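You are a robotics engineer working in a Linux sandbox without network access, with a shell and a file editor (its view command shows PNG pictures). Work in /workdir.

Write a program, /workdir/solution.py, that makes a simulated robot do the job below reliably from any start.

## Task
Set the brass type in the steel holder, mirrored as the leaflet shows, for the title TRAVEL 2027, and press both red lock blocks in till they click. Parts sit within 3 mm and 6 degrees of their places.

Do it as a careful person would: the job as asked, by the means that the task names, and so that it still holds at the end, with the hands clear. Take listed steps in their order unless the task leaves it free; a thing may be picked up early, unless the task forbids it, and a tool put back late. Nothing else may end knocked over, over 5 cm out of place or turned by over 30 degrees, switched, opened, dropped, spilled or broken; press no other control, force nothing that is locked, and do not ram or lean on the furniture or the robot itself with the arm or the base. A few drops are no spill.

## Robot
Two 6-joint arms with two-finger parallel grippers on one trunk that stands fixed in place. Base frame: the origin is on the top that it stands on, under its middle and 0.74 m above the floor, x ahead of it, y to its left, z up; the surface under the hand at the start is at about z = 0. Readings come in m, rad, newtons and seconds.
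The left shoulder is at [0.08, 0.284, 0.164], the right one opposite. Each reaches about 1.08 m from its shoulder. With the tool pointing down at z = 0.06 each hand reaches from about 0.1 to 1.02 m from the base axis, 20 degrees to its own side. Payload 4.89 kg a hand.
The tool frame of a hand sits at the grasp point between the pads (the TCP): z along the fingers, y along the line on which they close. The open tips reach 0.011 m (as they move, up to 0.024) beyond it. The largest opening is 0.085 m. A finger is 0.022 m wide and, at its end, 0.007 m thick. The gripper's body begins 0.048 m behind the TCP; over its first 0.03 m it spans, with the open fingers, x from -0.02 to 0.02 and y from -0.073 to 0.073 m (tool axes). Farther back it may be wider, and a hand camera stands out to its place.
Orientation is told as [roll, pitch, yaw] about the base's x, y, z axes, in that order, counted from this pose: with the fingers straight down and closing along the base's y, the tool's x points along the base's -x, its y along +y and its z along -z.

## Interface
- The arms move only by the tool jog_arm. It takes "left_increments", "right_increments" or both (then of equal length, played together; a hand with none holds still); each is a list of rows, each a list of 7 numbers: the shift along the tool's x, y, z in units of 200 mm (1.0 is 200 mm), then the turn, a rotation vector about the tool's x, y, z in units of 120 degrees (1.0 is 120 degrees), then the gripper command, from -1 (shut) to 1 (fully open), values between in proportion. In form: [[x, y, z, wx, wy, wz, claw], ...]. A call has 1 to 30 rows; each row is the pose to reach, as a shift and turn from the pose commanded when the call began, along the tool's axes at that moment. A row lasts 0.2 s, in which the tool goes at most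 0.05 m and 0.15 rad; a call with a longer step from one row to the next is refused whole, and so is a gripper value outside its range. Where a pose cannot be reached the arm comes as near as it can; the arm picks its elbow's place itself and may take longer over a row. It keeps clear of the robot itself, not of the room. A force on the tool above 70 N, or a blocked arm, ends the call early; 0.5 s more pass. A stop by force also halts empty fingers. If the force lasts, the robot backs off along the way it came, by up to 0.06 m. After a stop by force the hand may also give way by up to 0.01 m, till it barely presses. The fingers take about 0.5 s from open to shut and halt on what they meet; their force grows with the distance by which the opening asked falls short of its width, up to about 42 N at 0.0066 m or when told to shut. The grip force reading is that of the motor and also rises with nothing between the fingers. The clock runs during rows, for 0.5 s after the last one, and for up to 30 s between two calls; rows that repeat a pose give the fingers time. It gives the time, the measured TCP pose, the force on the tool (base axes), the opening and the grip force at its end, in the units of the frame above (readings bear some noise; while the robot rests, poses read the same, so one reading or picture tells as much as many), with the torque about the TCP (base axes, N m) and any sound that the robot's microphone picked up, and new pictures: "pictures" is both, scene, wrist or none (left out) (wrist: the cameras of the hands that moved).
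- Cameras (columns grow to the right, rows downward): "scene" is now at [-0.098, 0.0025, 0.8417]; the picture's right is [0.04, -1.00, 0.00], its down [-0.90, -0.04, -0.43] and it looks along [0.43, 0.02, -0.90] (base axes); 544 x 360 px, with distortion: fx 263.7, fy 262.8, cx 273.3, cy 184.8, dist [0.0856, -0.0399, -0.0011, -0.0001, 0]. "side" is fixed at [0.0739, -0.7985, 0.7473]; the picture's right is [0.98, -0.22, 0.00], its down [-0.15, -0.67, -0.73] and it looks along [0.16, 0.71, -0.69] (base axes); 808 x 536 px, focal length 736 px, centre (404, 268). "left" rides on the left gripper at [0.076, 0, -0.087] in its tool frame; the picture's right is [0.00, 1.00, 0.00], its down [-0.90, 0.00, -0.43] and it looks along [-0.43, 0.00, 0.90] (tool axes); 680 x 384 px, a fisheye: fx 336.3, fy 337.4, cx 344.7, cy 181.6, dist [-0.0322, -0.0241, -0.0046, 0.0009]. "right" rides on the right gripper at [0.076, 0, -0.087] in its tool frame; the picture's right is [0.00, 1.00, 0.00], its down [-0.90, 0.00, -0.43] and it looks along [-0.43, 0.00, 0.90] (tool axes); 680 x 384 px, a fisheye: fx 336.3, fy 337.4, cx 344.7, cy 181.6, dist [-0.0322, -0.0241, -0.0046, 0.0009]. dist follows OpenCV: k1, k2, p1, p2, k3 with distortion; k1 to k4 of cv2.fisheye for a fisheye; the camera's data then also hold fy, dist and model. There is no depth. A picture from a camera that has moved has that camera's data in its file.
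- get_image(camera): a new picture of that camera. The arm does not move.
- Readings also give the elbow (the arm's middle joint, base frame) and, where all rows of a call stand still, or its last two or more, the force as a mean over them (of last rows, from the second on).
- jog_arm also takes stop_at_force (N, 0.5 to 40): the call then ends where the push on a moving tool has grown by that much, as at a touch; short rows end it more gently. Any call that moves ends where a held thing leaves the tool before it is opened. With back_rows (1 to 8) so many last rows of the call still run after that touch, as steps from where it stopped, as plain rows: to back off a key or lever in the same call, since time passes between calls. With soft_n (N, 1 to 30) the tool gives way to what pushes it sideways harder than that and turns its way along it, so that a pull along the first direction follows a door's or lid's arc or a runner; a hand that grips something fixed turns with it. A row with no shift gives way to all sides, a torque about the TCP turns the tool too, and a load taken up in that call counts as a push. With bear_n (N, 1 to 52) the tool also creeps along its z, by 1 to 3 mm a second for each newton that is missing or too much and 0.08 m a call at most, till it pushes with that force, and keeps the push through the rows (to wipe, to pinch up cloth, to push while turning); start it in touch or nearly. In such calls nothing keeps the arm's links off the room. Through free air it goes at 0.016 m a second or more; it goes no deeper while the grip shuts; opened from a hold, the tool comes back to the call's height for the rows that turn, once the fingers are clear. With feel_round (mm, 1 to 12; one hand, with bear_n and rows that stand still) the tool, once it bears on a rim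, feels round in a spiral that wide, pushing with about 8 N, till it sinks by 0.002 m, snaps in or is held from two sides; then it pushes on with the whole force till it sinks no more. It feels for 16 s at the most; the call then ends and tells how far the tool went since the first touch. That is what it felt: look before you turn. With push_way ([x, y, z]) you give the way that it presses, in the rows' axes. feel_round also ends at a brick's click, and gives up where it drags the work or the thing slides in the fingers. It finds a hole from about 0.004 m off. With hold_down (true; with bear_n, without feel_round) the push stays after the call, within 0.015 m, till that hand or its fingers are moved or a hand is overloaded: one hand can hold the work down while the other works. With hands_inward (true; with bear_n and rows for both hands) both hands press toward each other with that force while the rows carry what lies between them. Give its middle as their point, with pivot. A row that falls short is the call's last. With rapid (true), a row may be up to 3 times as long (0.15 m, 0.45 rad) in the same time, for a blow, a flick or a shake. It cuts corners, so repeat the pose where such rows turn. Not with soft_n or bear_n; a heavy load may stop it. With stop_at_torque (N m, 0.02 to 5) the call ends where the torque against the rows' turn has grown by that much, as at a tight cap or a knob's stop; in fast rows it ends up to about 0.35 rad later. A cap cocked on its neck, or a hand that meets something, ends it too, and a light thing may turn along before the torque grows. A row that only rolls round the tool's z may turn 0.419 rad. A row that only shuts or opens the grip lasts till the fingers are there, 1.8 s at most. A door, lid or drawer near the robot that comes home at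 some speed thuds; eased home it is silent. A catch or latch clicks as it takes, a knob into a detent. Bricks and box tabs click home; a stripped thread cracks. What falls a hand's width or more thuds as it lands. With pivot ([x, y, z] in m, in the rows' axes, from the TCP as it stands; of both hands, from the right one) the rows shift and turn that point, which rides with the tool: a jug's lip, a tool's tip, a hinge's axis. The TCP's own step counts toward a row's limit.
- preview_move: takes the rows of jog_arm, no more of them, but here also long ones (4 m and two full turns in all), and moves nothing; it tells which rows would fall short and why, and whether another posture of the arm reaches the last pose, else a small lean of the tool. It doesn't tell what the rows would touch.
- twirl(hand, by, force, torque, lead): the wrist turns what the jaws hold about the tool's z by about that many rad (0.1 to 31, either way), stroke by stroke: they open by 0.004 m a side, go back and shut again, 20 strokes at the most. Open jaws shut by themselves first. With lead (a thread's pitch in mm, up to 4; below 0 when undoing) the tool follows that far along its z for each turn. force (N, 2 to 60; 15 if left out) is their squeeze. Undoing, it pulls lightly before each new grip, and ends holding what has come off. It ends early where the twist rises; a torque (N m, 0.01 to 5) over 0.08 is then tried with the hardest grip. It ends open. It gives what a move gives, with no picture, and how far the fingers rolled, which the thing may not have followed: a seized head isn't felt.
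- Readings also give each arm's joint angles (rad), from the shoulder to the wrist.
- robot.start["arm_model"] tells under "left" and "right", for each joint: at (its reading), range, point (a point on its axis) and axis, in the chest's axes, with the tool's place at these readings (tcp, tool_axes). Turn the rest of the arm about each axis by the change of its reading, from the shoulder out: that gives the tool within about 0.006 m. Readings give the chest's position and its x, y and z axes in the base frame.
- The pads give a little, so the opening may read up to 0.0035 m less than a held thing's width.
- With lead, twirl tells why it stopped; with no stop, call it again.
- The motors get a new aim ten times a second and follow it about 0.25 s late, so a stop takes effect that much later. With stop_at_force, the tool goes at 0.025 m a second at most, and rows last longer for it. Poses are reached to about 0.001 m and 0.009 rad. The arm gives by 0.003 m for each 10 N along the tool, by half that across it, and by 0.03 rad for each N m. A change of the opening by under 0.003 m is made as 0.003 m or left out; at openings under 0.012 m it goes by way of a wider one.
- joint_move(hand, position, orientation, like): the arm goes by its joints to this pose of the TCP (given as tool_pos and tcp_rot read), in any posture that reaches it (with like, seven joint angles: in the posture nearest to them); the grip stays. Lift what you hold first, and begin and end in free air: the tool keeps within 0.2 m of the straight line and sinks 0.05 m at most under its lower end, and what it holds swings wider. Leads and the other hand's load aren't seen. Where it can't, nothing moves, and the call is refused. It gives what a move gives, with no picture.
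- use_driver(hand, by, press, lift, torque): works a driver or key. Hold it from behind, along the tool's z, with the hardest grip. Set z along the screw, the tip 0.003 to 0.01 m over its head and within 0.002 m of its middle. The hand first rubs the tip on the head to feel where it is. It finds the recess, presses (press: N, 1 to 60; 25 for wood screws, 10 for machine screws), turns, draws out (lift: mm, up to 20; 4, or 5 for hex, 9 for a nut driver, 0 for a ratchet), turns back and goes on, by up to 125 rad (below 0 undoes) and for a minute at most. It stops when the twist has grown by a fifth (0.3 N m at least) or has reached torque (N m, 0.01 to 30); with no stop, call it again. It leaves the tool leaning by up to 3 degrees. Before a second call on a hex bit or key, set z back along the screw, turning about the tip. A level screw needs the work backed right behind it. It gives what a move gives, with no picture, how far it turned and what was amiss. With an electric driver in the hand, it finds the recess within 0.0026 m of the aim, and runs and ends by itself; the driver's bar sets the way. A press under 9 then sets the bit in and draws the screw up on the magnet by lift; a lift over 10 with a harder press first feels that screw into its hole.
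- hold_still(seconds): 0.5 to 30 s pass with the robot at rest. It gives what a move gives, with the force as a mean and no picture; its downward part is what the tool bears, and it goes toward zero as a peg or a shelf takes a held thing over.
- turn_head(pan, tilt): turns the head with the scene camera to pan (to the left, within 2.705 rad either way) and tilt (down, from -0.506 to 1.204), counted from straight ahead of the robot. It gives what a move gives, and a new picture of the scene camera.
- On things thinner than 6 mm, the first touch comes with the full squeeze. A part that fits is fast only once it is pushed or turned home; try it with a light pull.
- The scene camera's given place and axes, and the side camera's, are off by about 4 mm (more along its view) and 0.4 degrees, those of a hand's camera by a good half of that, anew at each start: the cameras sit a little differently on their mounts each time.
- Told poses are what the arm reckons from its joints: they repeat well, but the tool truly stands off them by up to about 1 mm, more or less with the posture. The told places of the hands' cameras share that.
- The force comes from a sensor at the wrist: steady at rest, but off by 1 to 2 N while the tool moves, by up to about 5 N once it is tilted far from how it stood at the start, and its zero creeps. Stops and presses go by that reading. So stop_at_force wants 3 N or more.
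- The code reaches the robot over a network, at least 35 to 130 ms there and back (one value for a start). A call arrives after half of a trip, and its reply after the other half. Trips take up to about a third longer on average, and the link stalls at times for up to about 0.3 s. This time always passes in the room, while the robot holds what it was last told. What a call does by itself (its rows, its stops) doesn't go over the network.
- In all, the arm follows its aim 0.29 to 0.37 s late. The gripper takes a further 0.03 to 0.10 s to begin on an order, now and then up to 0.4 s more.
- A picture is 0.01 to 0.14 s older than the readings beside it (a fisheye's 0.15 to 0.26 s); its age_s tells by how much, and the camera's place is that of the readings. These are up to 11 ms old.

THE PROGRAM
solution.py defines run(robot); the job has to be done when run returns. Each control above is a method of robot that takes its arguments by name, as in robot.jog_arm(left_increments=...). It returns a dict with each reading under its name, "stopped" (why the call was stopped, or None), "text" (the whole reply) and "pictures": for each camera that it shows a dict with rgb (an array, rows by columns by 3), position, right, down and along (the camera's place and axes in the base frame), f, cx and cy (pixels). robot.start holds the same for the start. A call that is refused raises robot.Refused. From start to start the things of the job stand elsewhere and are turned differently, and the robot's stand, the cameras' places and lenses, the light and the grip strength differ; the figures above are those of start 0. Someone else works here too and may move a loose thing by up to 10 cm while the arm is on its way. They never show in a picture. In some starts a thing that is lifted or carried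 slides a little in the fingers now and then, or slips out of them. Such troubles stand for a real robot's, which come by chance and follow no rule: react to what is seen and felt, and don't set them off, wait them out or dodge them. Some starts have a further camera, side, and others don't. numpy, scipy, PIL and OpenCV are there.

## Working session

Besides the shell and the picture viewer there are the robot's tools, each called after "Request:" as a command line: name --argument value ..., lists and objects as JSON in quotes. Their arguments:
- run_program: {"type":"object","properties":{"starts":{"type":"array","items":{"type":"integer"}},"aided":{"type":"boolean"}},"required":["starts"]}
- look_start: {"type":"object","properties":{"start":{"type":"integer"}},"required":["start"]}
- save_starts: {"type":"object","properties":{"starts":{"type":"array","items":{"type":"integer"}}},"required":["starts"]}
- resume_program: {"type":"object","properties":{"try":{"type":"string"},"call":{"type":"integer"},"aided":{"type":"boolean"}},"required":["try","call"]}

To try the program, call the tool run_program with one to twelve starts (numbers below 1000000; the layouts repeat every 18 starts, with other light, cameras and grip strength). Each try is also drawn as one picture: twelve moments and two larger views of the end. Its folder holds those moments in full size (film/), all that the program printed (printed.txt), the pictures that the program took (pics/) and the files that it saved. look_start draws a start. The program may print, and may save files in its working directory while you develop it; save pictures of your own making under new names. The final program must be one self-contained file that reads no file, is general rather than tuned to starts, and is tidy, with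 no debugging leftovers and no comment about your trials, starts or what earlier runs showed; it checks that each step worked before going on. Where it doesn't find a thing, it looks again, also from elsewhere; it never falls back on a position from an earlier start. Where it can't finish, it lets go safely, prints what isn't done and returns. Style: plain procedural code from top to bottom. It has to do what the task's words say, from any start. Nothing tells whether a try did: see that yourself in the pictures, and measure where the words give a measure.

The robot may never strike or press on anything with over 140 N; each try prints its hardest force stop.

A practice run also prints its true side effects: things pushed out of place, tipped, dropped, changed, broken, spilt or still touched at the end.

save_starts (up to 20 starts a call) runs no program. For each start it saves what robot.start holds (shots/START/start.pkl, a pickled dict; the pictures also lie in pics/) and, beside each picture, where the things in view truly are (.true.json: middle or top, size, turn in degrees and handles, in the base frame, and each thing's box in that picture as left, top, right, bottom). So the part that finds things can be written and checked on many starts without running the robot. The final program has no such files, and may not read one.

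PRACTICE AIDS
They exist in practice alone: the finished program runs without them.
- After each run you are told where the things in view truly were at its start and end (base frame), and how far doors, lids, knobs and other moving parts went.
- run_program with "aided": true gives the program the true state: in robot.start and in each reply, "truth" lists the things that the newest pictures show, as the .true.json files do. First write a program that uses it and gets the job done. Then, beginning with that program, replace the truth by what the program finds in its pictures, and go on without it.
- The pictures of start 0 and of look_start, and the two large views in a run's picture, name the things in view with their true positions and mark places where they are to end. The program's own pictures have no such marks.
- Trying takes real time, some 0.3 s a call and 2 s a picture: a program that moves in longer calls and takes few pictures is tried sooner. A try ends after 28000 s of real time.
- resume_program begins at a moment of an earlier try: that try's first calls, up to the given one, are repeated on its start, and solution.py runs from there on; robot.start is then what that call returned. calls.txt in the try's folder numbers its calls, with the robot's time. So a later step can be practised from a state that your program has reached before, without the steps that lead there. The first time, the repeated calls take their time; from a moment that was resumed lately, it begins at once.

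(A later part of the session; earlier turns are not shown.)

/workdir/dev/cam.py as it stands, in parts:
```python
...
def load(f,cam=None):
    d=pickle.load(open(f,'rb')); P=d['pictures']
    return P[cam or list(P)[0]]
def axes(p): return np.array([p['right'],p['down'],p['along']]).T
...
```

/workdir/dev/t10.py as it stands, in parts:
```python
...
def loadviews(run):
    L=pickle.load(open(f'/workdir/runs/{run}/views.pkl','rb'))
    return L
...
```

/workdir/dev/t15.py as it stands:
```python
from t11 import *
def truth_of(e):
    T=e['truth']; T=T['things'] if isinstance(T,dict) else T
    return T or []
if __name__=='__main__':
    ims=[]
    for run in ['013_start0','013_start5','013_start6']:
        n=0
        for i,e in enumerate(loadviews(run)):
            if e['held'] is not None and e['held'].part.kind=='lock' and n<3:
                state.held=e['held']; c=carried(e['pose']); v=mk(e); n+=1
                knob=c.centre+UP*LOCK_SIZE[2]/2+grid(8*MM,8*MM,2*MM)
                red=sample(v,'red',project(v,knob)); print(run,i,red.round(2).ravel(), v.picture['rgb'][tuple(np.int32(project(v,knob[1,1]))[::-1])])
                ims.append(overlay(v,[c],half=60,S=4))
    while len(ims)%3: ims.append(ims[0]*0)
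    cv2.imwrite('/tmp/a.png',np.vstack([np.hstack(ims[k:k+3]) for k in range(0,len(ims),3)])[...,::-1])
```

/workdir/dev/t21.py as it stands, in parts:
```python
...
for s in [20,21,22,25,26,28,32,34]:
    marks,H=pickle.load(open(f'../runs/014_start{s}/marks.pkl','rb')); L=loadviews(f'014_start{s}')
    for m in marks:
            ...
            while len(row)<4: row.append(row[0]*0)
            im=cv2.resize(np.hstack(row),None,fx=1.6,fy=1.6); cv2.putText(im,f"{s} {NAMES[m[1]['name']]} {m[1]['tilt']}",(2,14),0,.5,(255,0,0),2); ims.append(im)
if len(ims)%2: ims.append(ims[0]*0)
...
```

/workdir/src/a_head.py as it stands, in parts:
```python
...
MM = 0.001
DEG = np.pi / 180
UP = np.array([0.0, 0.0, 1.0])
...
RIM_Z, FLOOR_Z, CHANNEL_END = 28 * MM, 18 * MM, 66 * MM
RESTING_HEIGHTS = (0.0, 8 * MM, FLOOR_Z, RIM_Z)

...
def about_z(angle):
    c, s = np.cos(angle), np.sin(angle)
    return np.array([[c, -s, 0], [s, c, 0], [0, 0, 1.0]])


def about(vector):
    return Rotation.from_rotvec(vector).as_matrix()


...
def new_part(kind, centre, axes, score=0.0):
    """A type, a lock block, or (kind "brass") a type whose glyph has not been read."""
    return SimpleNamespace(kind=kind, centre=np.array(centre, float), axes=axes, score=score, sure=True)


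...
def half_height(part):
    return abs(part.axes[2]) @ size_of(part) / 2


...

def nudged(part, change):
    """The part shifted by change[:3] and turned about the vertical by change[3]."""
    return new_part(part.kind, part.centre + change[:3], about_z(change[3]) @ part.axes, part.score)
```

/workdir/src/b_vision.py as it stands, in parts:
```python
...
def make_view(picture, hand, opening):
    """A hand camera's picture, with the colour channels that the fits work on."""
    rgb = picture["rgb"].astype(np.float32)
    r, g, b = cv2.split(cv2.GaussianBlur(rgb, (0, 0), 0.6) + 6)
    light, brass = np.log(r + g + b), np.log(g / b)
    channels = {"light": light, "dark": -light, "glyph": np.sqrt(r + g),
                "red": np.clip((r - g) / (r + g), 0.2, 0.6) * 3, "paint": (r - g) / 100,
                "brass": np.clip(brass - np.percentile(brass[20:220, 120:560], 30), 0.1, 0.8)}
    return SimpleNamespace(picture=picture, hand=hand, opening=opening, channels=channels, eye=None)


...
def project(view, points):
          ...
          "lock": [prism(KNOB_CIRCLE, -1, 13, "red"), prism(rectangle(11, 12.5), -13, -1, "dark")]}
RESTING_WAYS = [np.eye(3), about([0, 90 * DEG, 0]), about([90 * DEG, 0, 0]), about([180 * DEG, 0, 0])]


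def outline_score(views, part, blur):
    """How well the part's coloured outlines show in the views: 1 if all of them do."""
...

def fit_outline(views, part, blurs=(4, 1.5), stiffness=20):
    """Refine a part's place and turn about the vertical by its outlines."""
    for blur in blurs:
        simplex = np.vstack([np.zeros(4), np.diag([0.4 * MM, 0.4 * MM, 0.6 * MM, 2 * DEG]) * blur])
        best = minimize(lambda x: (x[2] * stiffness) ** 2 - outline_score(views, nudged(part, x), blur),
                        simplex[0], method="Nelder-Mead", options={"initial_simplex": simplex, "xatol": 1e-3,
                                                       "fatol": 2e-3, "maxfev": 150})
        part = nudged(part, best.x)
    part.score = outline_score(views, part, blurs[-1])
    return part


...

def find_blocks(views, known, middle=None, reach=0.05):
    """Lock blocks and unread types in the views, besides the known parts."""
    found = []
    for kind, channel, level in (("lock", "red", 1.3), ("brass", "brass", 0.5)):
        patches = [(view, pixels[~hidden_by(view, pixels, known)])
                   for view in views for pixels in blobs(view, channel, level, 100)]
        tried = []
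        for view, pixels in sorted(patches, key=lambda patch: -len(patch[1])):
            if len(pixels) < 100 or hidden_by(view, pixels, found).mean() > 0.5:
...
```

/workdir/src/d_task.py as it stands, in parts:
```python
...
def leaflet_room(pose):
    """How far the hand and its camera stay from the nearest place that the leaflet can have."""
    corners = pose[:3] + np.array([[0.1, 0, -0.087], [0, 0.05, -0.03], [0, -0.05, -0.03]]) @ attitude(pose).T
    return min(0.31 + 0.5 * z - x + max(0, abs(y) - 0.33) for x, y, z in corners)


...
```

View /tmp/a.png

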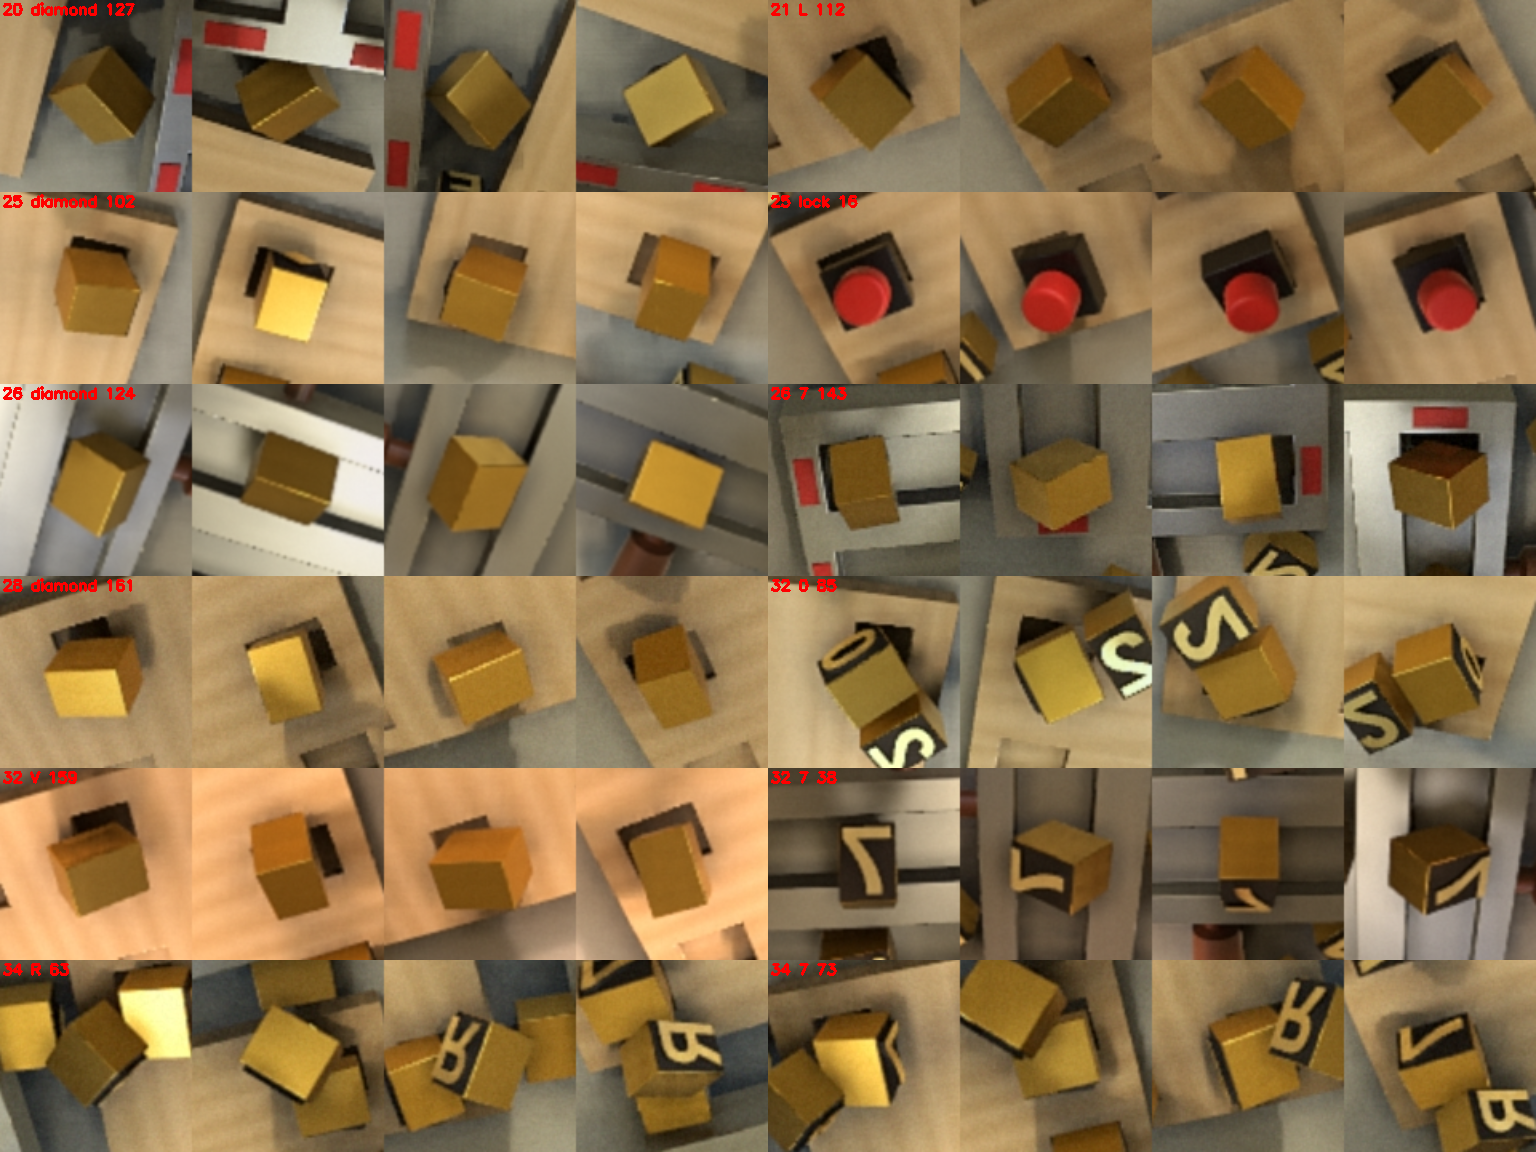

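```bash
cd /workdir/dev && cat > t22.py <<'E'
from t15 import *
ims=[]
for s in [20,21,22,25,26,28,32,34]:
    marks,H=pickle.load(open(f'../runs/014_start{s}/marks.pkl','rb')); L=loadviews(f'014_start{s}')
    for m in marks:
        if m[0]=='near' and m[1]['name'] in NAMES and m[1]['tilt'] not in (0,90):
            row=[]
            for i in range(m[2],m[3]):
                v=mk(L[i]); c=project(v,np.array(m[1]['centre'])); x,y=int(np.clip(c[0],60,620)),int(np.clip(c[1],60,324))
                row.append(np.uint8(np.clip(v.channels['brass']*318,0,255))[y-60:y+60,x-60:x+60])
            while len(row)<4: row.append(row[0]*0)
            im=cv2.applyColorMap(cv2.resize(np.hstack(row),None,fx=1.6,fy=1.6),cv2.COLORMAP_JET); cv2.putText(im,f"{s} {NAMES[m[1]['name']]} {m[1]['tilt']}",(2,14),0,.5,(255,255,255),2); ims.append(im)
if len(ims)%2: ims.append(ims[0]*0)
cv2.imwrite('/tmp/a.png',np.vstack([np.hstack(ims[k:k+2]) for k in range(0,len(ims),2)]))
E
python3 t22.py
```

```text
(no output)
```

View /tmp/a.png

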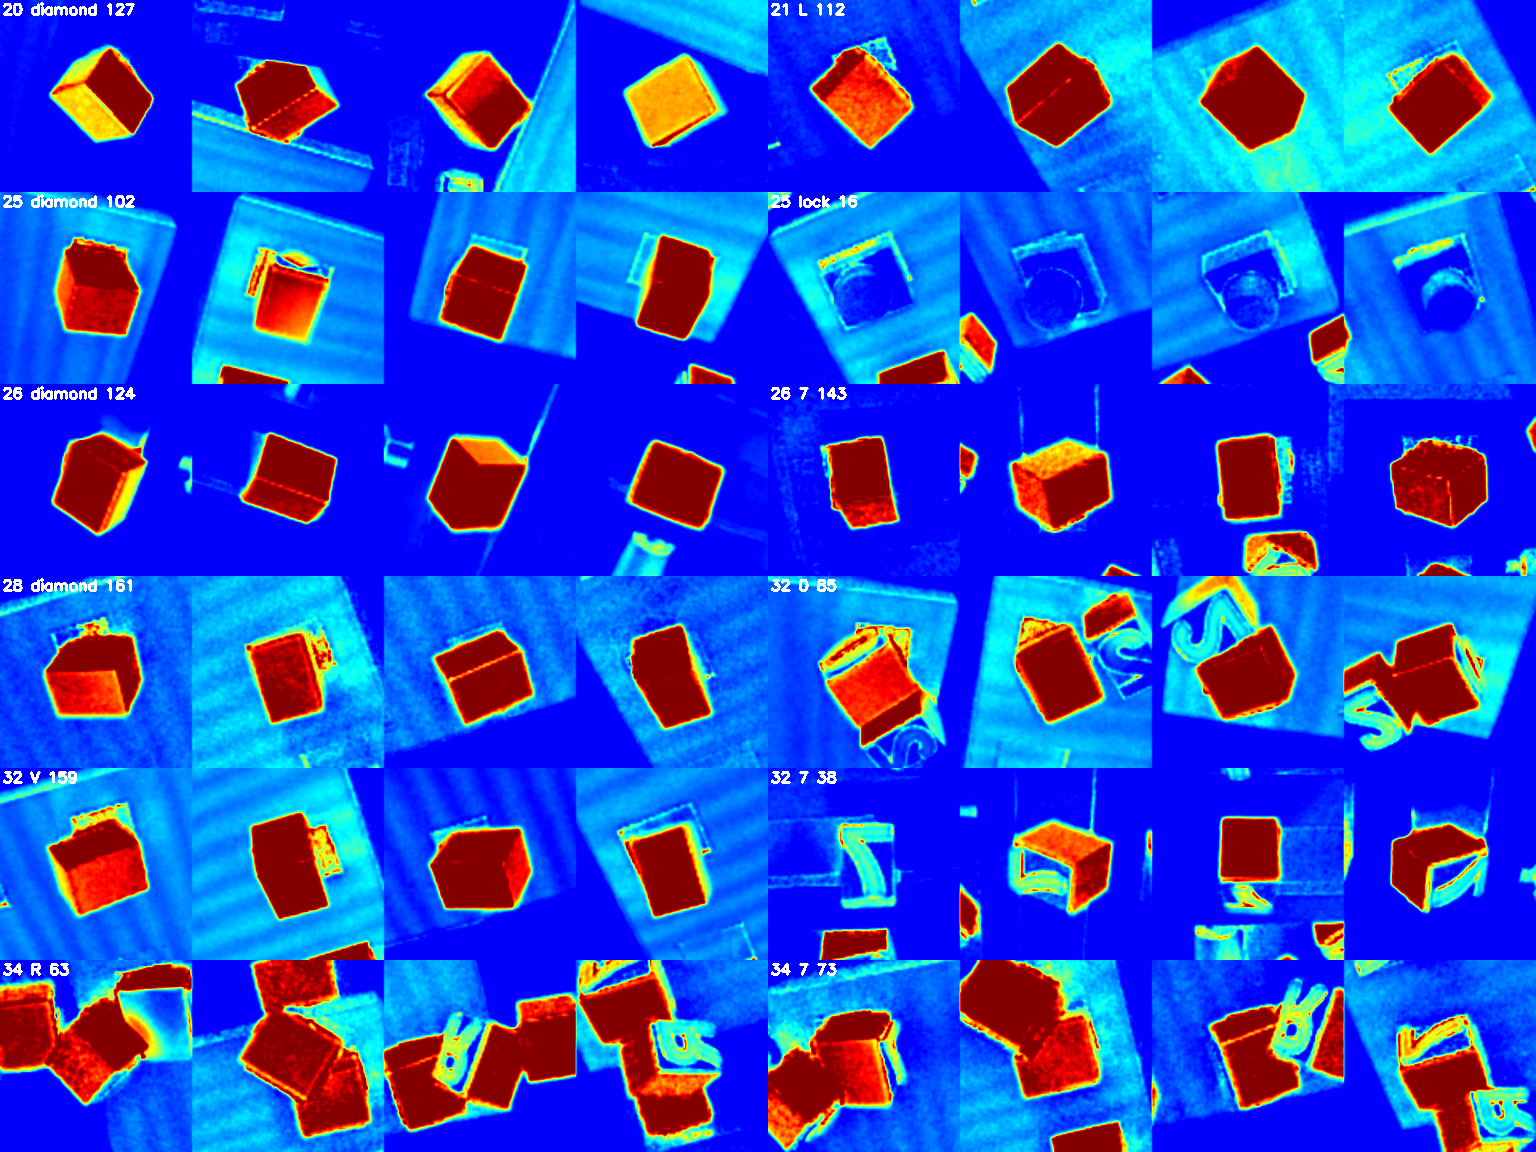

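```bash
cd /workdir/dev && cat > t23.py <<'E'
from t15 import *
L=loadviews('013_start1'); ims=[]
for i in (24,38,53):
    v=mk(L[i]); rgb=v.picture['rgb']
    T=[t for t in truth_of(L[i]) if t['name'] in NAMES and t['tilt']]
    for t in T:
        c=project(v,np.array(t['centre'])); x,y=int(c[0]),int(c[1]); print(i,t['name'],t['centre'],c.round(),rgb[y-12:y+13:6,x].tolist(),v.channels['brass'][y-12:y+13:6,x].round(2))
    ims.append(np.hstack([rgb,cv2.applyColorMap(np.uint8(np.clip(v.channels['brass']*318,0,255)),cv2.COLORMAP_JET)[...,::-1]]))
cv2.imwrite('/tmp/a.png',np.vstack(ims)[...,::-1])
E
python3 t23.py
```

```text
24 letter t type [0.07, 0.145, 0.009] [341. 257.] [[247, 242, 149], [248, 241, 145], [249, 240, 141], [248, 237, 135], [248, 231, 123]] [0.31 0.33 0.35 0.38 0.45]
38 letter t type [0.07, 0.145, 0.009] [341. 257.] [[253, 247, 152], [252, 244, 147], [253, 244, 143], [253, 242, 138], [251, 237, 127]] [0.31 0.33 0.36 0.38 0.44]
53 letter t type [0.07, 0.145, 0.009] [342. 256.] [[247, 242, 151], [246, 241, 146], [249, 239, 142], [248, 238, 138], [247, 234, 129]] [0.3  0.32 0.34 0.36 0.41]
```

View /tmp/a.png

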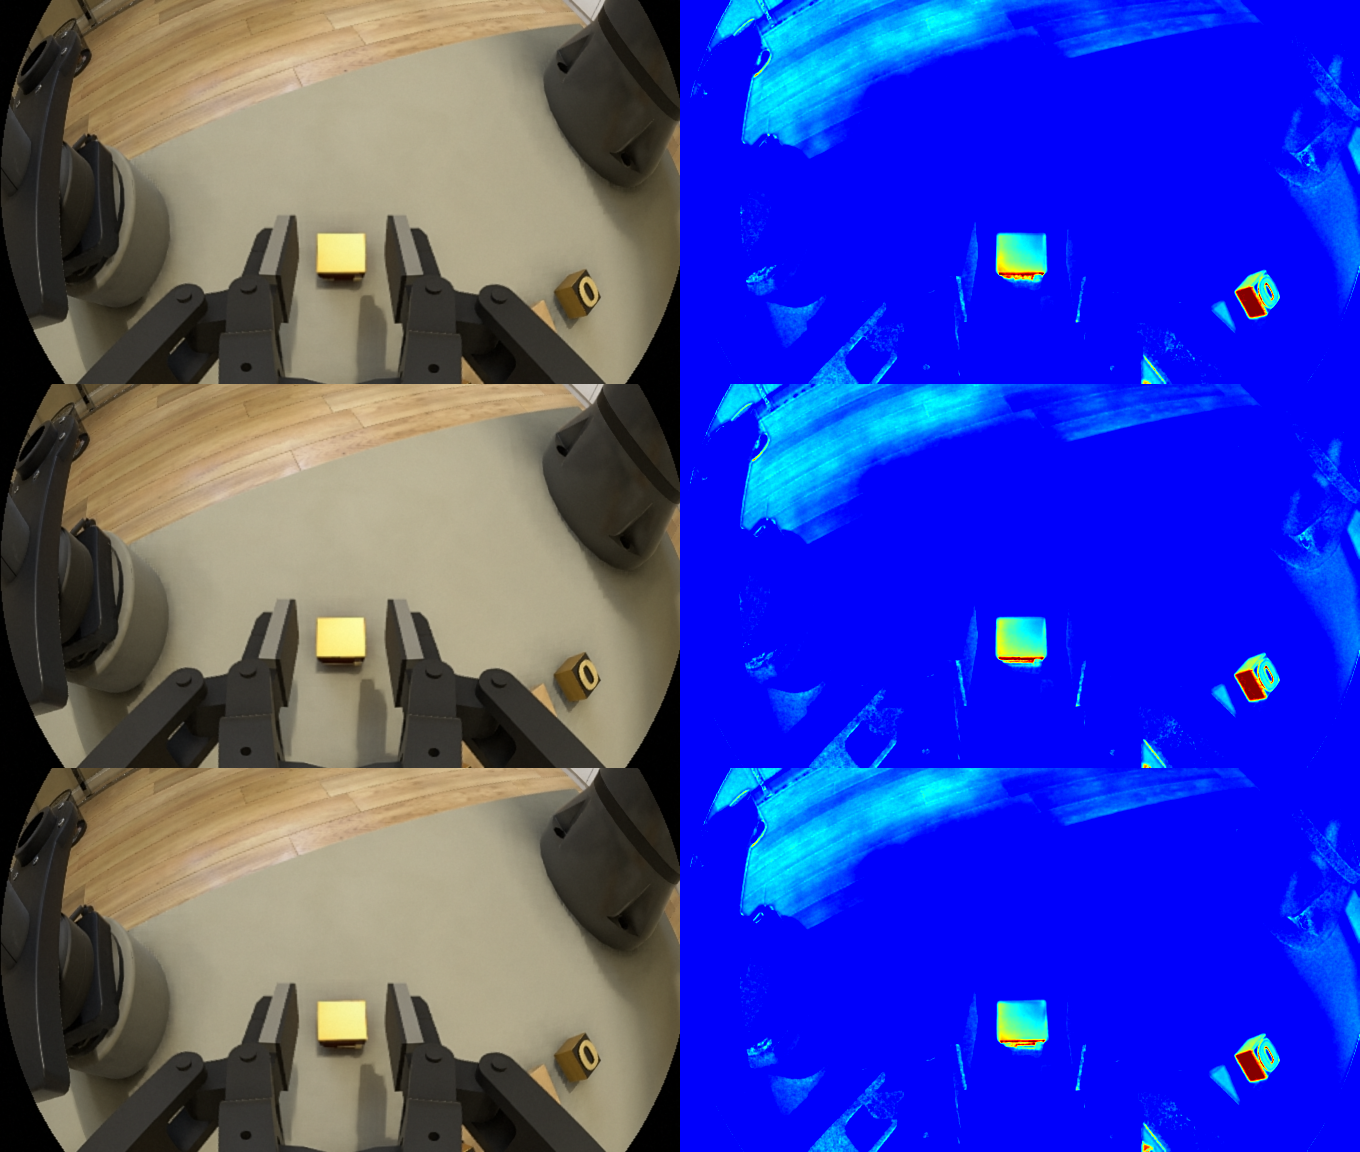

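```bash
cd /workdir && cp -r src dev/src_v2 && python3 - <<'E'
import re
p='src/a_head.py'; s=open(p).read()
s=s.replace('RESTING_HEIGHTS = (0.0, 8 * MM, FLOOR_Z, RIM_Z)','RESTING_HEIGHTS = (0.0, 8 * MM, 12 * MM, FLOOR_Z, RIM_Z)    # table, pocket, tray, channel, rim')
s=s.replace('''def nudged(part, change):
    """The part shifted by change[:3] and turned about the vertical by change[3]."""
    return new_part(part.kind, part.centre + change[:3], about_z(change[3]) @ part.axes, part.score)
''','''def nudged(part, change):
    """The part shifted by change[:3], turned about the vertical by change[3] and tipped by the rest."""
    turn = about_z(change[3]) if len(change) == 4 else about(np.roll(change[3:], -1))
    return new_part(part.kind, part.centre + change[:3], turn @ part.axes, part.score)


def slant(part):
    """The angle by which the part is tipped off its lowest face."""
    return np.arccos(min(1, abs(part.axes[2]).max()))


def levelled(part):
    """The part tipped back onto its lowest face."""
    top = part.axes[:, abs(part.axes[2]).argmax()]
    tip = np.cross(top * np.sign(top[2]), UP) / np.sinc(slant(part) / np.pi)
    return nudged(part, np.r_[0, 0, 0, 0, tip[:2]])
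''')
open(p,'w').write(s)
p='src/b_vision.py'; s=open(p).read()
s=s.replace('''    light, brass = np.log(r + g + b), np.log(g / b)
    channels''','''    light, yellow = np.log(r + g + b), np.log(g / b)
    glare = np.clip((g - 220) / 25, 0, 1.3)
    brass = (yellow - np.percentile(yellow[20:220, 120:560], 30)) * (1 + glare)
    channels''')
s=s.replace('''"paint": (r - g) / 100,
                "brass": np.clip(brass - np.percentile(brass[20:220, 120:560], 30), 0.1, 0.8)}''','''"paint": (r - g) / 100,
                "brass": np.clip(brass, 0.1, 0.8)}''')
a=s.index('def fit_outline'); b=s.index('def find_blocks')
s=s[:a]+'''def fit_outline(views, part, blurs, stiffness=20, tipping=False):
    """Refine a part's place and turn about the vertical by its outlines; if asked, its tilt too."""
    steps = [0.4 * MM, 0.4 * MM, 0.6 * MM] + [2 * DEG] * (3 if tipping else 1)
    for blur in blurs:
        simplex = np.vstack([np.zeros(len(steps)), np.diag(steps) * blur])
        options = {"initial_simplex": simplex, "xatol": 1e-3, "fatol": 2e-3, "maxfev": 35 * len(steps)}
        best = minimize(lambda x: (x[2] * stiffness) ** 2 - outline_score(views, nudged(part, x), blur),
                        simplex[0], method="Nelder-Mead", options=options)
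        part = nudged(part, best.x)
    part.score = outline_score(views, part, blurs[-1])
    return part


def best_outlines(views, parts, blur, count):
    return sorted(parts, key=lambda part: -outline_score(views, part, blur))[:count]


def fit_block(views, kind, middle):
    """The pose of a block whose coloured body is near this middle, however it has come to rest."""
    offset = 6 * MM * (kind == "lock")
    guesses = [new_part(kind, middle - offset * axes[:, 2], axes) for axes in LEVEL_TURNS + ANY_TURNS]
    fits = [fit_outline(views, guess, (6, 3), tipping=True) for guess in best_outlines(views, guesses, 6, 5)]
    best = best_outlines(views, fits, 3, 1)[0]
    twins = [new_part(kind, best.centre, best.axes @ turn) for turn in QUARTER_TURNS]
    fits += [fit_outline(views, twin, (3,), tipping=True) for twin in best_outlines(views, twins, 3, 6)]
    fits = [fit_outline(views, fit, (1.5,), tipping=True) for fit in best_outlines(views, fits, 2, 3)]
    best = max(fits, key=lambda fit: fit.score)
    level = fit_outline(views, levelled(best), (3, 1.5))
    return level if level.score > best.score - 0.04 else best


'''+s[b:]
s=s.replace('''RESTING_WAYS = [np.eye(3), about([0, 90 * DEG, 0]), about([90 * DEG, 0, 0]), about([180 * DEG, 0, 0])]
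''','''# The blocks look the same after half a turn about their z, so half of the turns will do.
QUARTER_TURNS = [turn for turn in Rotation.create_group("O").as_matrix() if turn[:, 0] @ [1, 2, 4] > 0]
LEVEL_TURNS = [about_z(yaw * DEG) @ turn for yaw in range(0, 90, 15) for turn in QUARTER_TURNS]
ANY_TURNS = list(Rotation.random(400, 0).as_matrix())
''')
open(p,'w').write(s)
E
cd dev && cat > t24.py <<'E'
from t15 import *
from multiprocessing import Pool
def zaxis(t):
    a,y=np.radians(t['tilt']),np.radians(t['yaw']); return np.array([np.sin(a)*np.cos(y),np.sin(a)*np.sin(y),np.cos(a)])
def one(s):
    out=[]
    marks,H=pickle.load(open(f'../runs/014_start{s}/marks.pkl','rb')); L=loadviews(f'014_start{s}'); rng=np.random.default_rng(s)
    for m in marks:
        if m[0]=='near' and m[1]['name'] in NAMES and (m[1]['tilt'] or 'lock' in m[1]['name']):
            t=m[1]; V=[mk(L[i]) for i in range(m[2],m[3])]; kind='lock' if 'lock' in t['name'] else 'brass'
            c=np.array(t['centre'])+rng.normal(0,.002,3)+zaxis(t)*.006*(kind=='lock'); t0=time.process_time()
            f=fit_block(V,kind,c)
            out.append(f"{s} {NAMES[t['name']]:8s} tilt {t['tilt']:3d} got {np.degrees(np.arccos(f.axes[2,2])):4.0f} zerr {np.degrees(np.arccos(min(1,f.axes[:,2]@zaxis(t)))):4.0f} d {((f.centre-t['centre'])*1000).round(1)} slant {np.degrees(slant(f)):3.0f} hh {half_height(f)*2000:.0f}/{(t['foot_top_z'][1]-t['foot_top_z'][0])*1000:.0f} score {f.score:.2f} t {time.process_time()-t0:.1f}")
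    return out
if __name__=='__main__':
    cv2.setNumThreads(1)
    with Pool(8) as P:
        for o in P.map(one,[20,21,22,25,26,28,32,34]): print('\n'.join(o))
E
nproc; OMP_NUM_THREADS=1 OPENBLAS_NUM_THREADS=1 python3 t24.py
```

```text
2
20 E        tilt  90 got   90 zerr   89 d [-0.6  0.3  0.1] slant   0 hh 25/25 score 0.51 t 1.3
20 diamond  tilt 127 got  128 zerr  105 d [ 0.6 -0.6  0. ] slant  38 hh 29/28 score 0.48 t 1.3
20 V        tilt  90 got   90 zerr  161 d [0.8 0.  0.3] slant   0 hh 18/18 score 0.57 t 1.3
20 lock     tilt   0 got  nan zerr    0 d [-0.2 -1.3 -0.2] slant   0 hh 26/26 score 0.68 t 2.6
21 A        tilt  90 got   90 zerr  110 d [0.7 0.1 0.1] slant   0 hh 18/18 score 0.52 t 1.3
21 L        tilt 112 got  115 zerr    4 d [ 1.1  0.3 -0.1] slant  25 hh 26/25 score 0.64 t 1.3
22 2        tilt  90 got   90 zerr   93 d [ 0.4 -0.1 -0.3] slant   0 hh 18/18 score 0.67 t 1.3
22 diamond  tilt  90 got   90 zerr  177 d [ 1.4 -0.2  0.2] slant   0 hh 18/18 score 0.51 t 1.4
22 lock     tilt  90 got   90 zerr    0 d [ 0.7 -0.1  0.6] slant   0 hh 22/22 score 0.53 t 2.7
22 L        tilt  90 got   90 zerr   16 d [ 0.4 -0.2  0.4] slant   0 hh 18/18 score 0.44 t 1.3
25 E        tilt  90 got   90 zerr   12 d [ 0.4 -0.1  0.1] slant   0 hh 18/18 score 0.60 t 1.3
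25 diamond  tilt 102 got  102 zerr   88 d [0.5 0.2 0. ] slant  12 hh 30/29 score 0.55 t 1.4
25 lock     tilt  16 got   12 zerr    6 d [-0.4 -0.6 -0.9] slant  12 hh 31/31 score 0.72 t 2.7
26 T        tilt  90 got   90 zerr   14 d [ 0.3 -0.3 -0.4] slant   0 hh 18/18 score 0.55 t 1.0
26 E        tilt  90 got   90 zerr  160 d [0.7 0.1 1.1] slant   0 hh 18/18 score 0.55 t 1.4
26 diamond  tilt 124 got  123 zerr  113 d [ 0.6 -0.4 -0.5] slant  33 hh 28/28 score 0.54 t 1.3
26 7        tilt 143 got  142 zerr   51 d [ 0.7  0.2 -0.1] slant  38 hh 34/33 score 0.62 t 1.2
28 2        tilt  90 got   90 zerr   91 d [ 0.3 -0.6 -0.2] slant   0 hh 25/25 score 0.55 t 1.3
28 0        tilt  90 got   90 zerr  163 d [ 0.4 -0.2  0.4] slant   0 hh 18/18 score 0.51 t 1.4
28 diamond  tilt  90 got   90 zerr  180 d [ 1.  -0.   0.6] slant   0 hh 18/18 score 0.62 t 1.2
28 diamond  tilt 161 got  160 zerr   26 d [ 0.5 -0.1  0.9] slant  20 hh 31/31 score 0.55 t 1.2
28 7        tilt  90 got   90 zerr   91 d [ 0.3  0.2 -0.2] slant   0 hh 25/25 score 0.53 t 1.3
32 0        tilt  85 got   79 zerr   65 d [0.4 0.6 0.7] slant  22 hh 29/25 score 0.42 t 1.3
32 V        tilt 159 got  160 zerr   29 d [ 0.7  0.4 -0.1] slant  20 hh 30/31 score 0.55 t 1.3
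32 7        tilt  38 got   39 zerr   54 d [-0.2 -0.2  0.6] slant  39 hh 34/34 score 0.56 t 1.3
34 0        tilt  90 got   90 zerr   89 d [-0.2 -0.3  0.4] slant   0 hh 25/25 score 0.48 t 1.5
34 lock     tilt   0 got    0 zerr    0 d [-0.8 -0.4  0.7] slant   0 hh 26/26 score 0.78 t 2.6
34 R        tilt  63 got   58 zerr   45 d [ 0.3  0.  -0.9] slant  43 hh 36/35 score 0.37 t 1.4
34 diamond  tilt  90 got   90 zerr   70 d [1.2 1.4 1.3] slant   0 hh 18/18 score 0.40 t 1.4
34 7        tilt  73 got   73 zerr    2 d [ 0.4  0.2 -0.3] slant  18 hh 26/24 score 0.46 t 1.3/workdir/dev/t24.py:13: RuntimeWarning: invalid value encountered in arccos
  out.append(f"{s} {NAMES[t['name']]:8s} tilt {t['tilt']:3d} got {np.degrees(np.arccos(f.axes[2,2])):4.0f} zerr {np.degrees(np.arccos(min(1,f.axes[:,2]@zaxis(t)))):4.0f} d {((f.centre-t['centre'])*1000).round(1)} slant {np.degrees(slant(f)):3.0f} hh {half_height(f)*2000:.0f}/{(t['foot_top_z'][1]-t['foot_top_z'][0])*1000:.0f} score {f.score:.2f} t {time.process_time()-t0:.1f}")
```

```bash
cd /workdir/dev && cat > t25.py <<'E'
from t15 import *
import json
for s in range(18):
    T={}
    for f in glob.glob(f'shots/{s}/**/*.true.json',recursive=True)+glob.glob(f'../shots/{s}/**/*.true.json',recursive=True):
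        d=json.load(open(f)); d=d['things'] if isinstance(d,dict) else d
        for t in d: T[t['name'],tuple(t.get('centre',[0]))]=t
    for (n,c),t in T.items():
        if n not in NAMES and 'case' not in n and 'holder' not in n: print(s,{k:v for k,v in t.items() if k!='box'})
L=loadviews('014_start26')
for i in range(27,34): print(i,L[i]['hand'],(L[i]['pose'][:3]*1000).round(),np.degrees(L[i]['pose'][3]).round(),round(leaflet_room(L[i]['pose']),3),[(t['centre'],t['yaw']) for t in truth_of(L[i]) if 'leaf' in t['name']])
E
python3 t25.py | cut -c1-260
```

```text
0 {'name': 'type leaflet', 'centre': [0.435, -0.018, 0.133], 'size': [0.42, 0.193, 0.265], 'yaw': -102.0, 'tilt': 0, 'foot_top_z': [0.0, 0.265]}
1 {'name': 'type leaflet', 'centre': [0.439, -0.068, 0.133], 'size': [0.42, 0.193, 0.265], 'yaw': -89.0, 'tilt': 0, 'foot_top_z': [0.0, 0.265]}
2 {'name': 'type leaflet', 'centre': [0.436, 0.004, 0.133], 'size': [0.42, 0.193, 0.265], 'yaw': -89.0, 'tilt': 0, 'foot_top_z': [0.0, 0.265]}
3 {'name': 'type leaflet', 'centre': [0.429, 0.053, 0.133], 'size': [0.42, 0.193, 0.265], 'yaw': -92.0, 'tilt': 0, 'foot_top_z': [0.0, 0.265]}
4 {'name': 'type leaflet', 'centre': [0.426, 0.01, 0.133], 'size': [0.42, 0.193, 0.265], 'yaw': -100.0, 'tilt': 0, 'foot_top_z': [0.0, 0.265]}
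5 {'name': 'type leaflet', 'centre': [0.433, 0.095, 0.133], 'size': [0.42, 0.193, 0.265], 'yaw': -95.0, 'tilt': 0, 'foot_top_z': [0.0, 0.265]}
6 {'name': 'type leaflet', 'centre': [0.434, 0.087, 0.133], 'size': [0.42, 0.193, 0.265], 'yaw': -73.0, 'tilt': 0, 'foot_top_z': [0.0, 0.265]}
7 {'name': 'type leaflet', 'centre': [0.432, 0.02, 0.133], 'size': [0.42, 0.193, 0.265], 'yaw': -100.0, 'tilt': 0, 'foot_top_z': [0.0, 0.265]}
8 {'name': 'type leaflet', 'centre': [0.42, 0.055, 0.133], 'size': [0.42, 0.193, 0.265], 'yaw': -107.0, 'tilt': 0, 'foot_top_z': [0.0, 0.265]}
9 {'name': 'type leaflet', 'centre': [0.438, -0.011, 0.133], 'size': [0.42, 0.193, 0.265], 'yaw': -93.0, 'tilt': 0, 'foot_top_z': [0.0, 0.265]}
10 {'name': 'type leaflet', 'centre': [0.422, -0.126, 0.133], 'size': [0.42, 0.193, 0.265], 'yaw': -97.0, 'tilt': 0, 'foot_top_z': [0.0, 0.265]}
11 {'name': 'type leaflet', 'centre': [0.441, 0.009, 0.133], 'size': [0.42, 0.193, 0.265], 'yaw': -72.0, 'tilt': 0, 'foot_top_z': [0.0, 0.265]}
12 {'name': 'type leaflet', 'centre': [0.426, 0.027, 0.133], 'size': [0.42, 0.193, 0.265], 'yaw': -91.0, 'tilt': 0, 'foot_top_z': [0.0, 0.265]}
13 {'name': 'teal t-shirt', 'centre': [0.433, -0.68, 0.03], 'corners': [[0.34, -0.585, 0.015], [0.423, -0.786, 0.013], [0.546, -0.716, 0.006], [0.434, -0.58, 0.009]], 'top_z': 0.088, 'own_corners': [[0.356, -0.659, 0.002], [0.422, -0.709, 0.005], [0.421, -0.76
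14 {'name': 'type leaflet', 'centre': [0.423, -0.034, 0.133], 'size': [0.42, 0.193, 0.265], 'yaw': -85.0, 'tilt': 0, 'foot_top_z': [0.0, 0.265]}
15 {'name': 'type leaflet', 'centre': [0.43, 0.022, 0.133], 'size': [0.42, 0.193, 0.265], 'yaw': -89.0, 'tilt': 0, 'foot_top_z': [0.0, 0.265]}
16 {'name': 'type leaflet', 'centre': [0.44, 0.005, 0.133], 'size': [0.42, 0.193, 0.265], 'yaw': -79.0, 'tilt': 0, 'foot_top_z': [0.0, 0.265]}
17 {'name': 'type leaflet', 'centre': [0.432, -0.009, 0.133], 'size': [0.42, 0.193, 0.265], 'yaw': -89.0, 'tilt': 0, 'foot_top_z': [0.0, 0.265]}
27 right [130. 180. 135.] 90.0 0.213 []
28 right [130. 260. 135.] 90.0 0.213 []
29 right [295.   7.  89.] 92.0 0.024 [([0.421, 0.055, 0.133], -106.0)]
30 right [284.  18.  90.] 0.0 0.085 [([0.421, 0.055, 0.133], -106.0)]
31 right [293.  26.  90.] -86.0 0.028 [([0.421, 0.055, 0.133], -106.0)]
32 right [202. 132.  90.] -71.0 0.121 []
33 right [196. 120.  90.] 16.0 0.161 []
```

```bash
cd /workdir && for s in 0 5 6; do echo start $s; grep -h "fit_holder" runs/013_start$s/printed.txt | cut -c10-120; done; grep -A12 "press_lock" runs/013_start0/printed.txt | cut -c1-170 | head -40
```

```text
start 0
fit_holder 4 H[220.1 -31.3] -268.78 n413 sh0.87 d [ 0.5 -3.3 -0.3] [-0.7 -2.  -5.2 -3.7 -1.  -0. ]
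fit_holder 1 H[220.6 -31. ] -268.67 n26 sh0.65 d [0.5 0.2 2. ] 
fit_holder 4 H[219.7 -32.5] -268.96 n371 sh0.93 d [2.6 0.9 3.4] [ 2.2  0.4  1.5 -0.4  1.2  0. ]
fit_holder 1 H[219.6 -32.5] -269.05 n40 sh0.98 d [-0.1 -0.  -1.6] 
fit_holder 1 H[220.2 -31.2] -268.80 n44 sh0.68 d [ 0.1  0.  -0.3] 
fit_holder 1 H[219.8 -30.6] -268.66 n75 sh0.91 d [-0.3  0.7  2.1] 
fit_holder 1 H[220.5 -31.1] -268.62 n28 sh0.70 d [0.4 0.1 2.8] 
fit_holder 1 H[220.2 -31.5] -268.91 n59 sh0.91 d [0.5 0.9 0.9] 
fit_holder 1 H[220.1 -32.6] -268.74 n51 sh0.88 d [ 0.3 -0.2  3.8] 
fit_holder 1 H[220.1 -33. ] -268.46 n15 sh0.38 d [ 0.4 -0.6  8.7] 
fit_holder 4 H[219.9 -32.5] -268.88 n217 sh0.82 d [ 0.3 -0.7  0.4] [ 2.2  0.4  1.5 -0.4  1.2  0. ]
fit_holder 1 H[219.9 -32.9] -268.59 n17 sh0.42 d [ 0.  -0.3  5. ] 
fit_holder 1 H[219.9 -32.5] -269.11 n27 sh0.68 d [-0.  -0.  -3.9] 
fit_holder 1 H[219.9 -32.8] -269.05 n39 sh0.72 d [ 0.  -0.3 -3. ] 
fit_holder 1 H[219.9 -30.7] -268.69 n69 sh0.95 d [-0.1  0.6  1.6] 
fit_holder 1 H[220.  -33.1] -268.76 n23 sh0.57 d [ 0.  -0.5  2.1] 
fit_holder 1 H[219.8 -32.6] -268.96 n21 sh0.53 d [-0.1 -0.  -1.4] 
fit_holder 1 H[219.9 -30.4] -268.73 n43 sh0.90 d [-0.2  0.9  0.9] 
start 5
fit_holder 4 H[180.7  36.5] -265.11 n433 sh0.93 d [-1.  -0.1  1. ] [ 1.4  0.2 -0.  -2.  -0.9 -0. ]
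fit_holder 1 H[181.1  35.8] -265.16 n41 sh0.89 d [ 0.4 -0.7 -0.8] 
fit_holder 4 H[181.   36.2] -265.04 n344 sh0.87 d [1.1 0.3 4.5] [ 0.3  0.4  2.4 -0.3  4.1  0. ]
fit_holder 1 H[181.1  36.2] -265.05 n45 sh0.90 d [ 0.1  0.  -0. ] 
fit_holder 1 H[180.9  36.3] -265.32 n50 sh0.77 d [ 0.1 -0.2 -3.6] 
fit_holder 1 H[180.7  36.9] -264.96 n68 sh0.84 d [-0.1  0.4  2.6] 
fit_holder 1 H[180.9  37.2] -265.02 n66 sh0.89 d [0.2 0.7 1.6] 
fit_holder 1 H[181.2  36.2] -265.14 n25 sh0.62 d [ 0.2  0.  -1.7] 
fit_holder 1 H[181.6  35.4] -264.77 n46 sh0.79 d [ 0.5 -0.8  4.8] 
fit_holder 1 H[181.5  35.4] -264.97 n24 sh0.60 d [ 0.5 -0.8  1.3] 
fit_holder 1 H[180.9  36.2] -265.05 n28 sh0.70 d [-0.1 -0.  -0.1] 
fit_holder 1 H[181.4  35.8] -265.03 n41 sh0.71 d [ 0.3 -0.4  0.2] 
fit_holder 1 H[180.6  36.2] -265.13 n48 sh0.89 d [-0.1 -0.3 -0.3] 
fit_holder 1 H[181.   37.1] -265.17 n57 sh0.92 d [ 0.2  0.6 -1. ] 
fit_holder 1 H[180.5  37. ] -265.09 n47 sh0.84 d [-0.2  0.5  0.3] 
start 6
fit_holder 4 H[167.1  66.1] -90.17 n430 sh0.91 d [-0.8 -2.1 -0.9] [-0.3 -1.  -1.4  1.5  5.4 -0. ]
fit_holder 1 H[166.7  66.2] -90.16 n28 sh0.70 d [-0.4  0.1  0.3] 
fit_holder 1 H[167.   66.7] -90.16 n47 sh0.75 d [-0.1  0.6  0.2] 
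fit_holder 1 H[166.8  67. ] -90.29 n39 sh0.63 d [-0.3  0.9 -2. ] 
fit_holder 1 H[167.3  66.1] -90.25 n46 sh0.71 d [ 0.2 -0.  -1.4] 
fit_holder 1 H[167.   67.2] -90.12 n35 sh0.80 d [-0.1  1.1  1. ] 
fit_holder 4 H[167.4  65.4] -90.52 n304 sh0.83 d [ 2.3  0.9 -4.2] [ 2.3 -0.2 -0.7  1.2  0.9 -0. ]
fit_holder 1 H[167.2  65. ] -90.26 n58 sh0.89 d [-0.2 -0.5  4.4] 
fit_holder 1 H[167.6  64.7] -90.41 n51 sh0.85 d [ 0.2 -0.7  1.9] 
fit_holder 1 H[167.4  65.4] -90.38 n30 sh0.71 d [-0.   0.   2.3] 
fit_holder 1 H[167.2  65.4] -90.43 n24 sh0.60 d [-0.2  0.   1.5] 
fit_holder 1 H[167.2  66.8] -90.18 n42 sh0.74 d [ 0.1  0.7 -0.1] 
fit_holder 1 H[167.3  65.9] -90.11 n67 sh0.85 d [ 0.2 -0.2  1.1] 
fit_holder 1 H[167.4  65. ] -90.44 n54 sh0.87 d [-0.  -0.4  1.4] 
fit_holder 1 H[167.6  64.7] -90.47 n46 sh0.84 d [ 0.1 -0.7  0.8] 
 411.4 l press_lock(slot:lock)
 416.2 l   touch([198.7 -88.9  64. ]) -> 0.0052
 418.2     jog {'bear_n': 15} [199.1 -89.2  69. ] w 0.0 None []
 420.2     jog {'bear_n': 30} [199.  -89.4  68.1] w 0.0 None ['heard: snap']
 424.2 l pick(diamond[ 227.5 -274.5   19.5] y89.6 up[0. 0. 1.] s0.99, 4.7063, 0, 0.0030)
 427.3 l   refit(view, diamond[ 227.5 -274.5   19.5] y89.6 up[0. 0. 1.] s0.99) -> diamond[ 227.6 -275.1   19.5] y89.9 up[0. 0. 1.] s0.98
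 430.5 l   touch([ 227.6 -278.1   45. ]) -> 0.0000
 433.4 l insert(slot:diamond)
 436.8 l   refit(view, diamond[239.8  21.2  72.1] y91.2 up[0. 0. 1.] s0.00) -> diamond[239.5  21.   72.1] y91.8 up[0. 0. 1.] s0.95
         fit_holder 1 H[220.1 -33. ] -268.46 n15 sh0.38 d [ 0.4 -0.6  8.7] 
 436.8 l locate_holder(1 views)
         fit_holder 4 H[219.9 -32.5] -268.88 n217 sh0.82 d [ 0.3 -0.7  0.4] [ 2.2  0.4  1.5 -0.4  1.2  0. ]
 476.6 l   refit(view, diamond[240.5  20.7  71.4] y90.7 up[0. 0. 1.] s0.00) -> diamond[240.3  20.4  71.4] y91.1 up[0. 0. 1.] s0.96
--
 741.5 r press_lock(slot:lock)
 746.1 r   touch([243.3 -86.8  64. ]) -> 0.0051
 748.1     jog {'bear_n': 15} [243.  -86.6  68. ] w 0.0 None ['heard: snap']
real 906.671374797821
```

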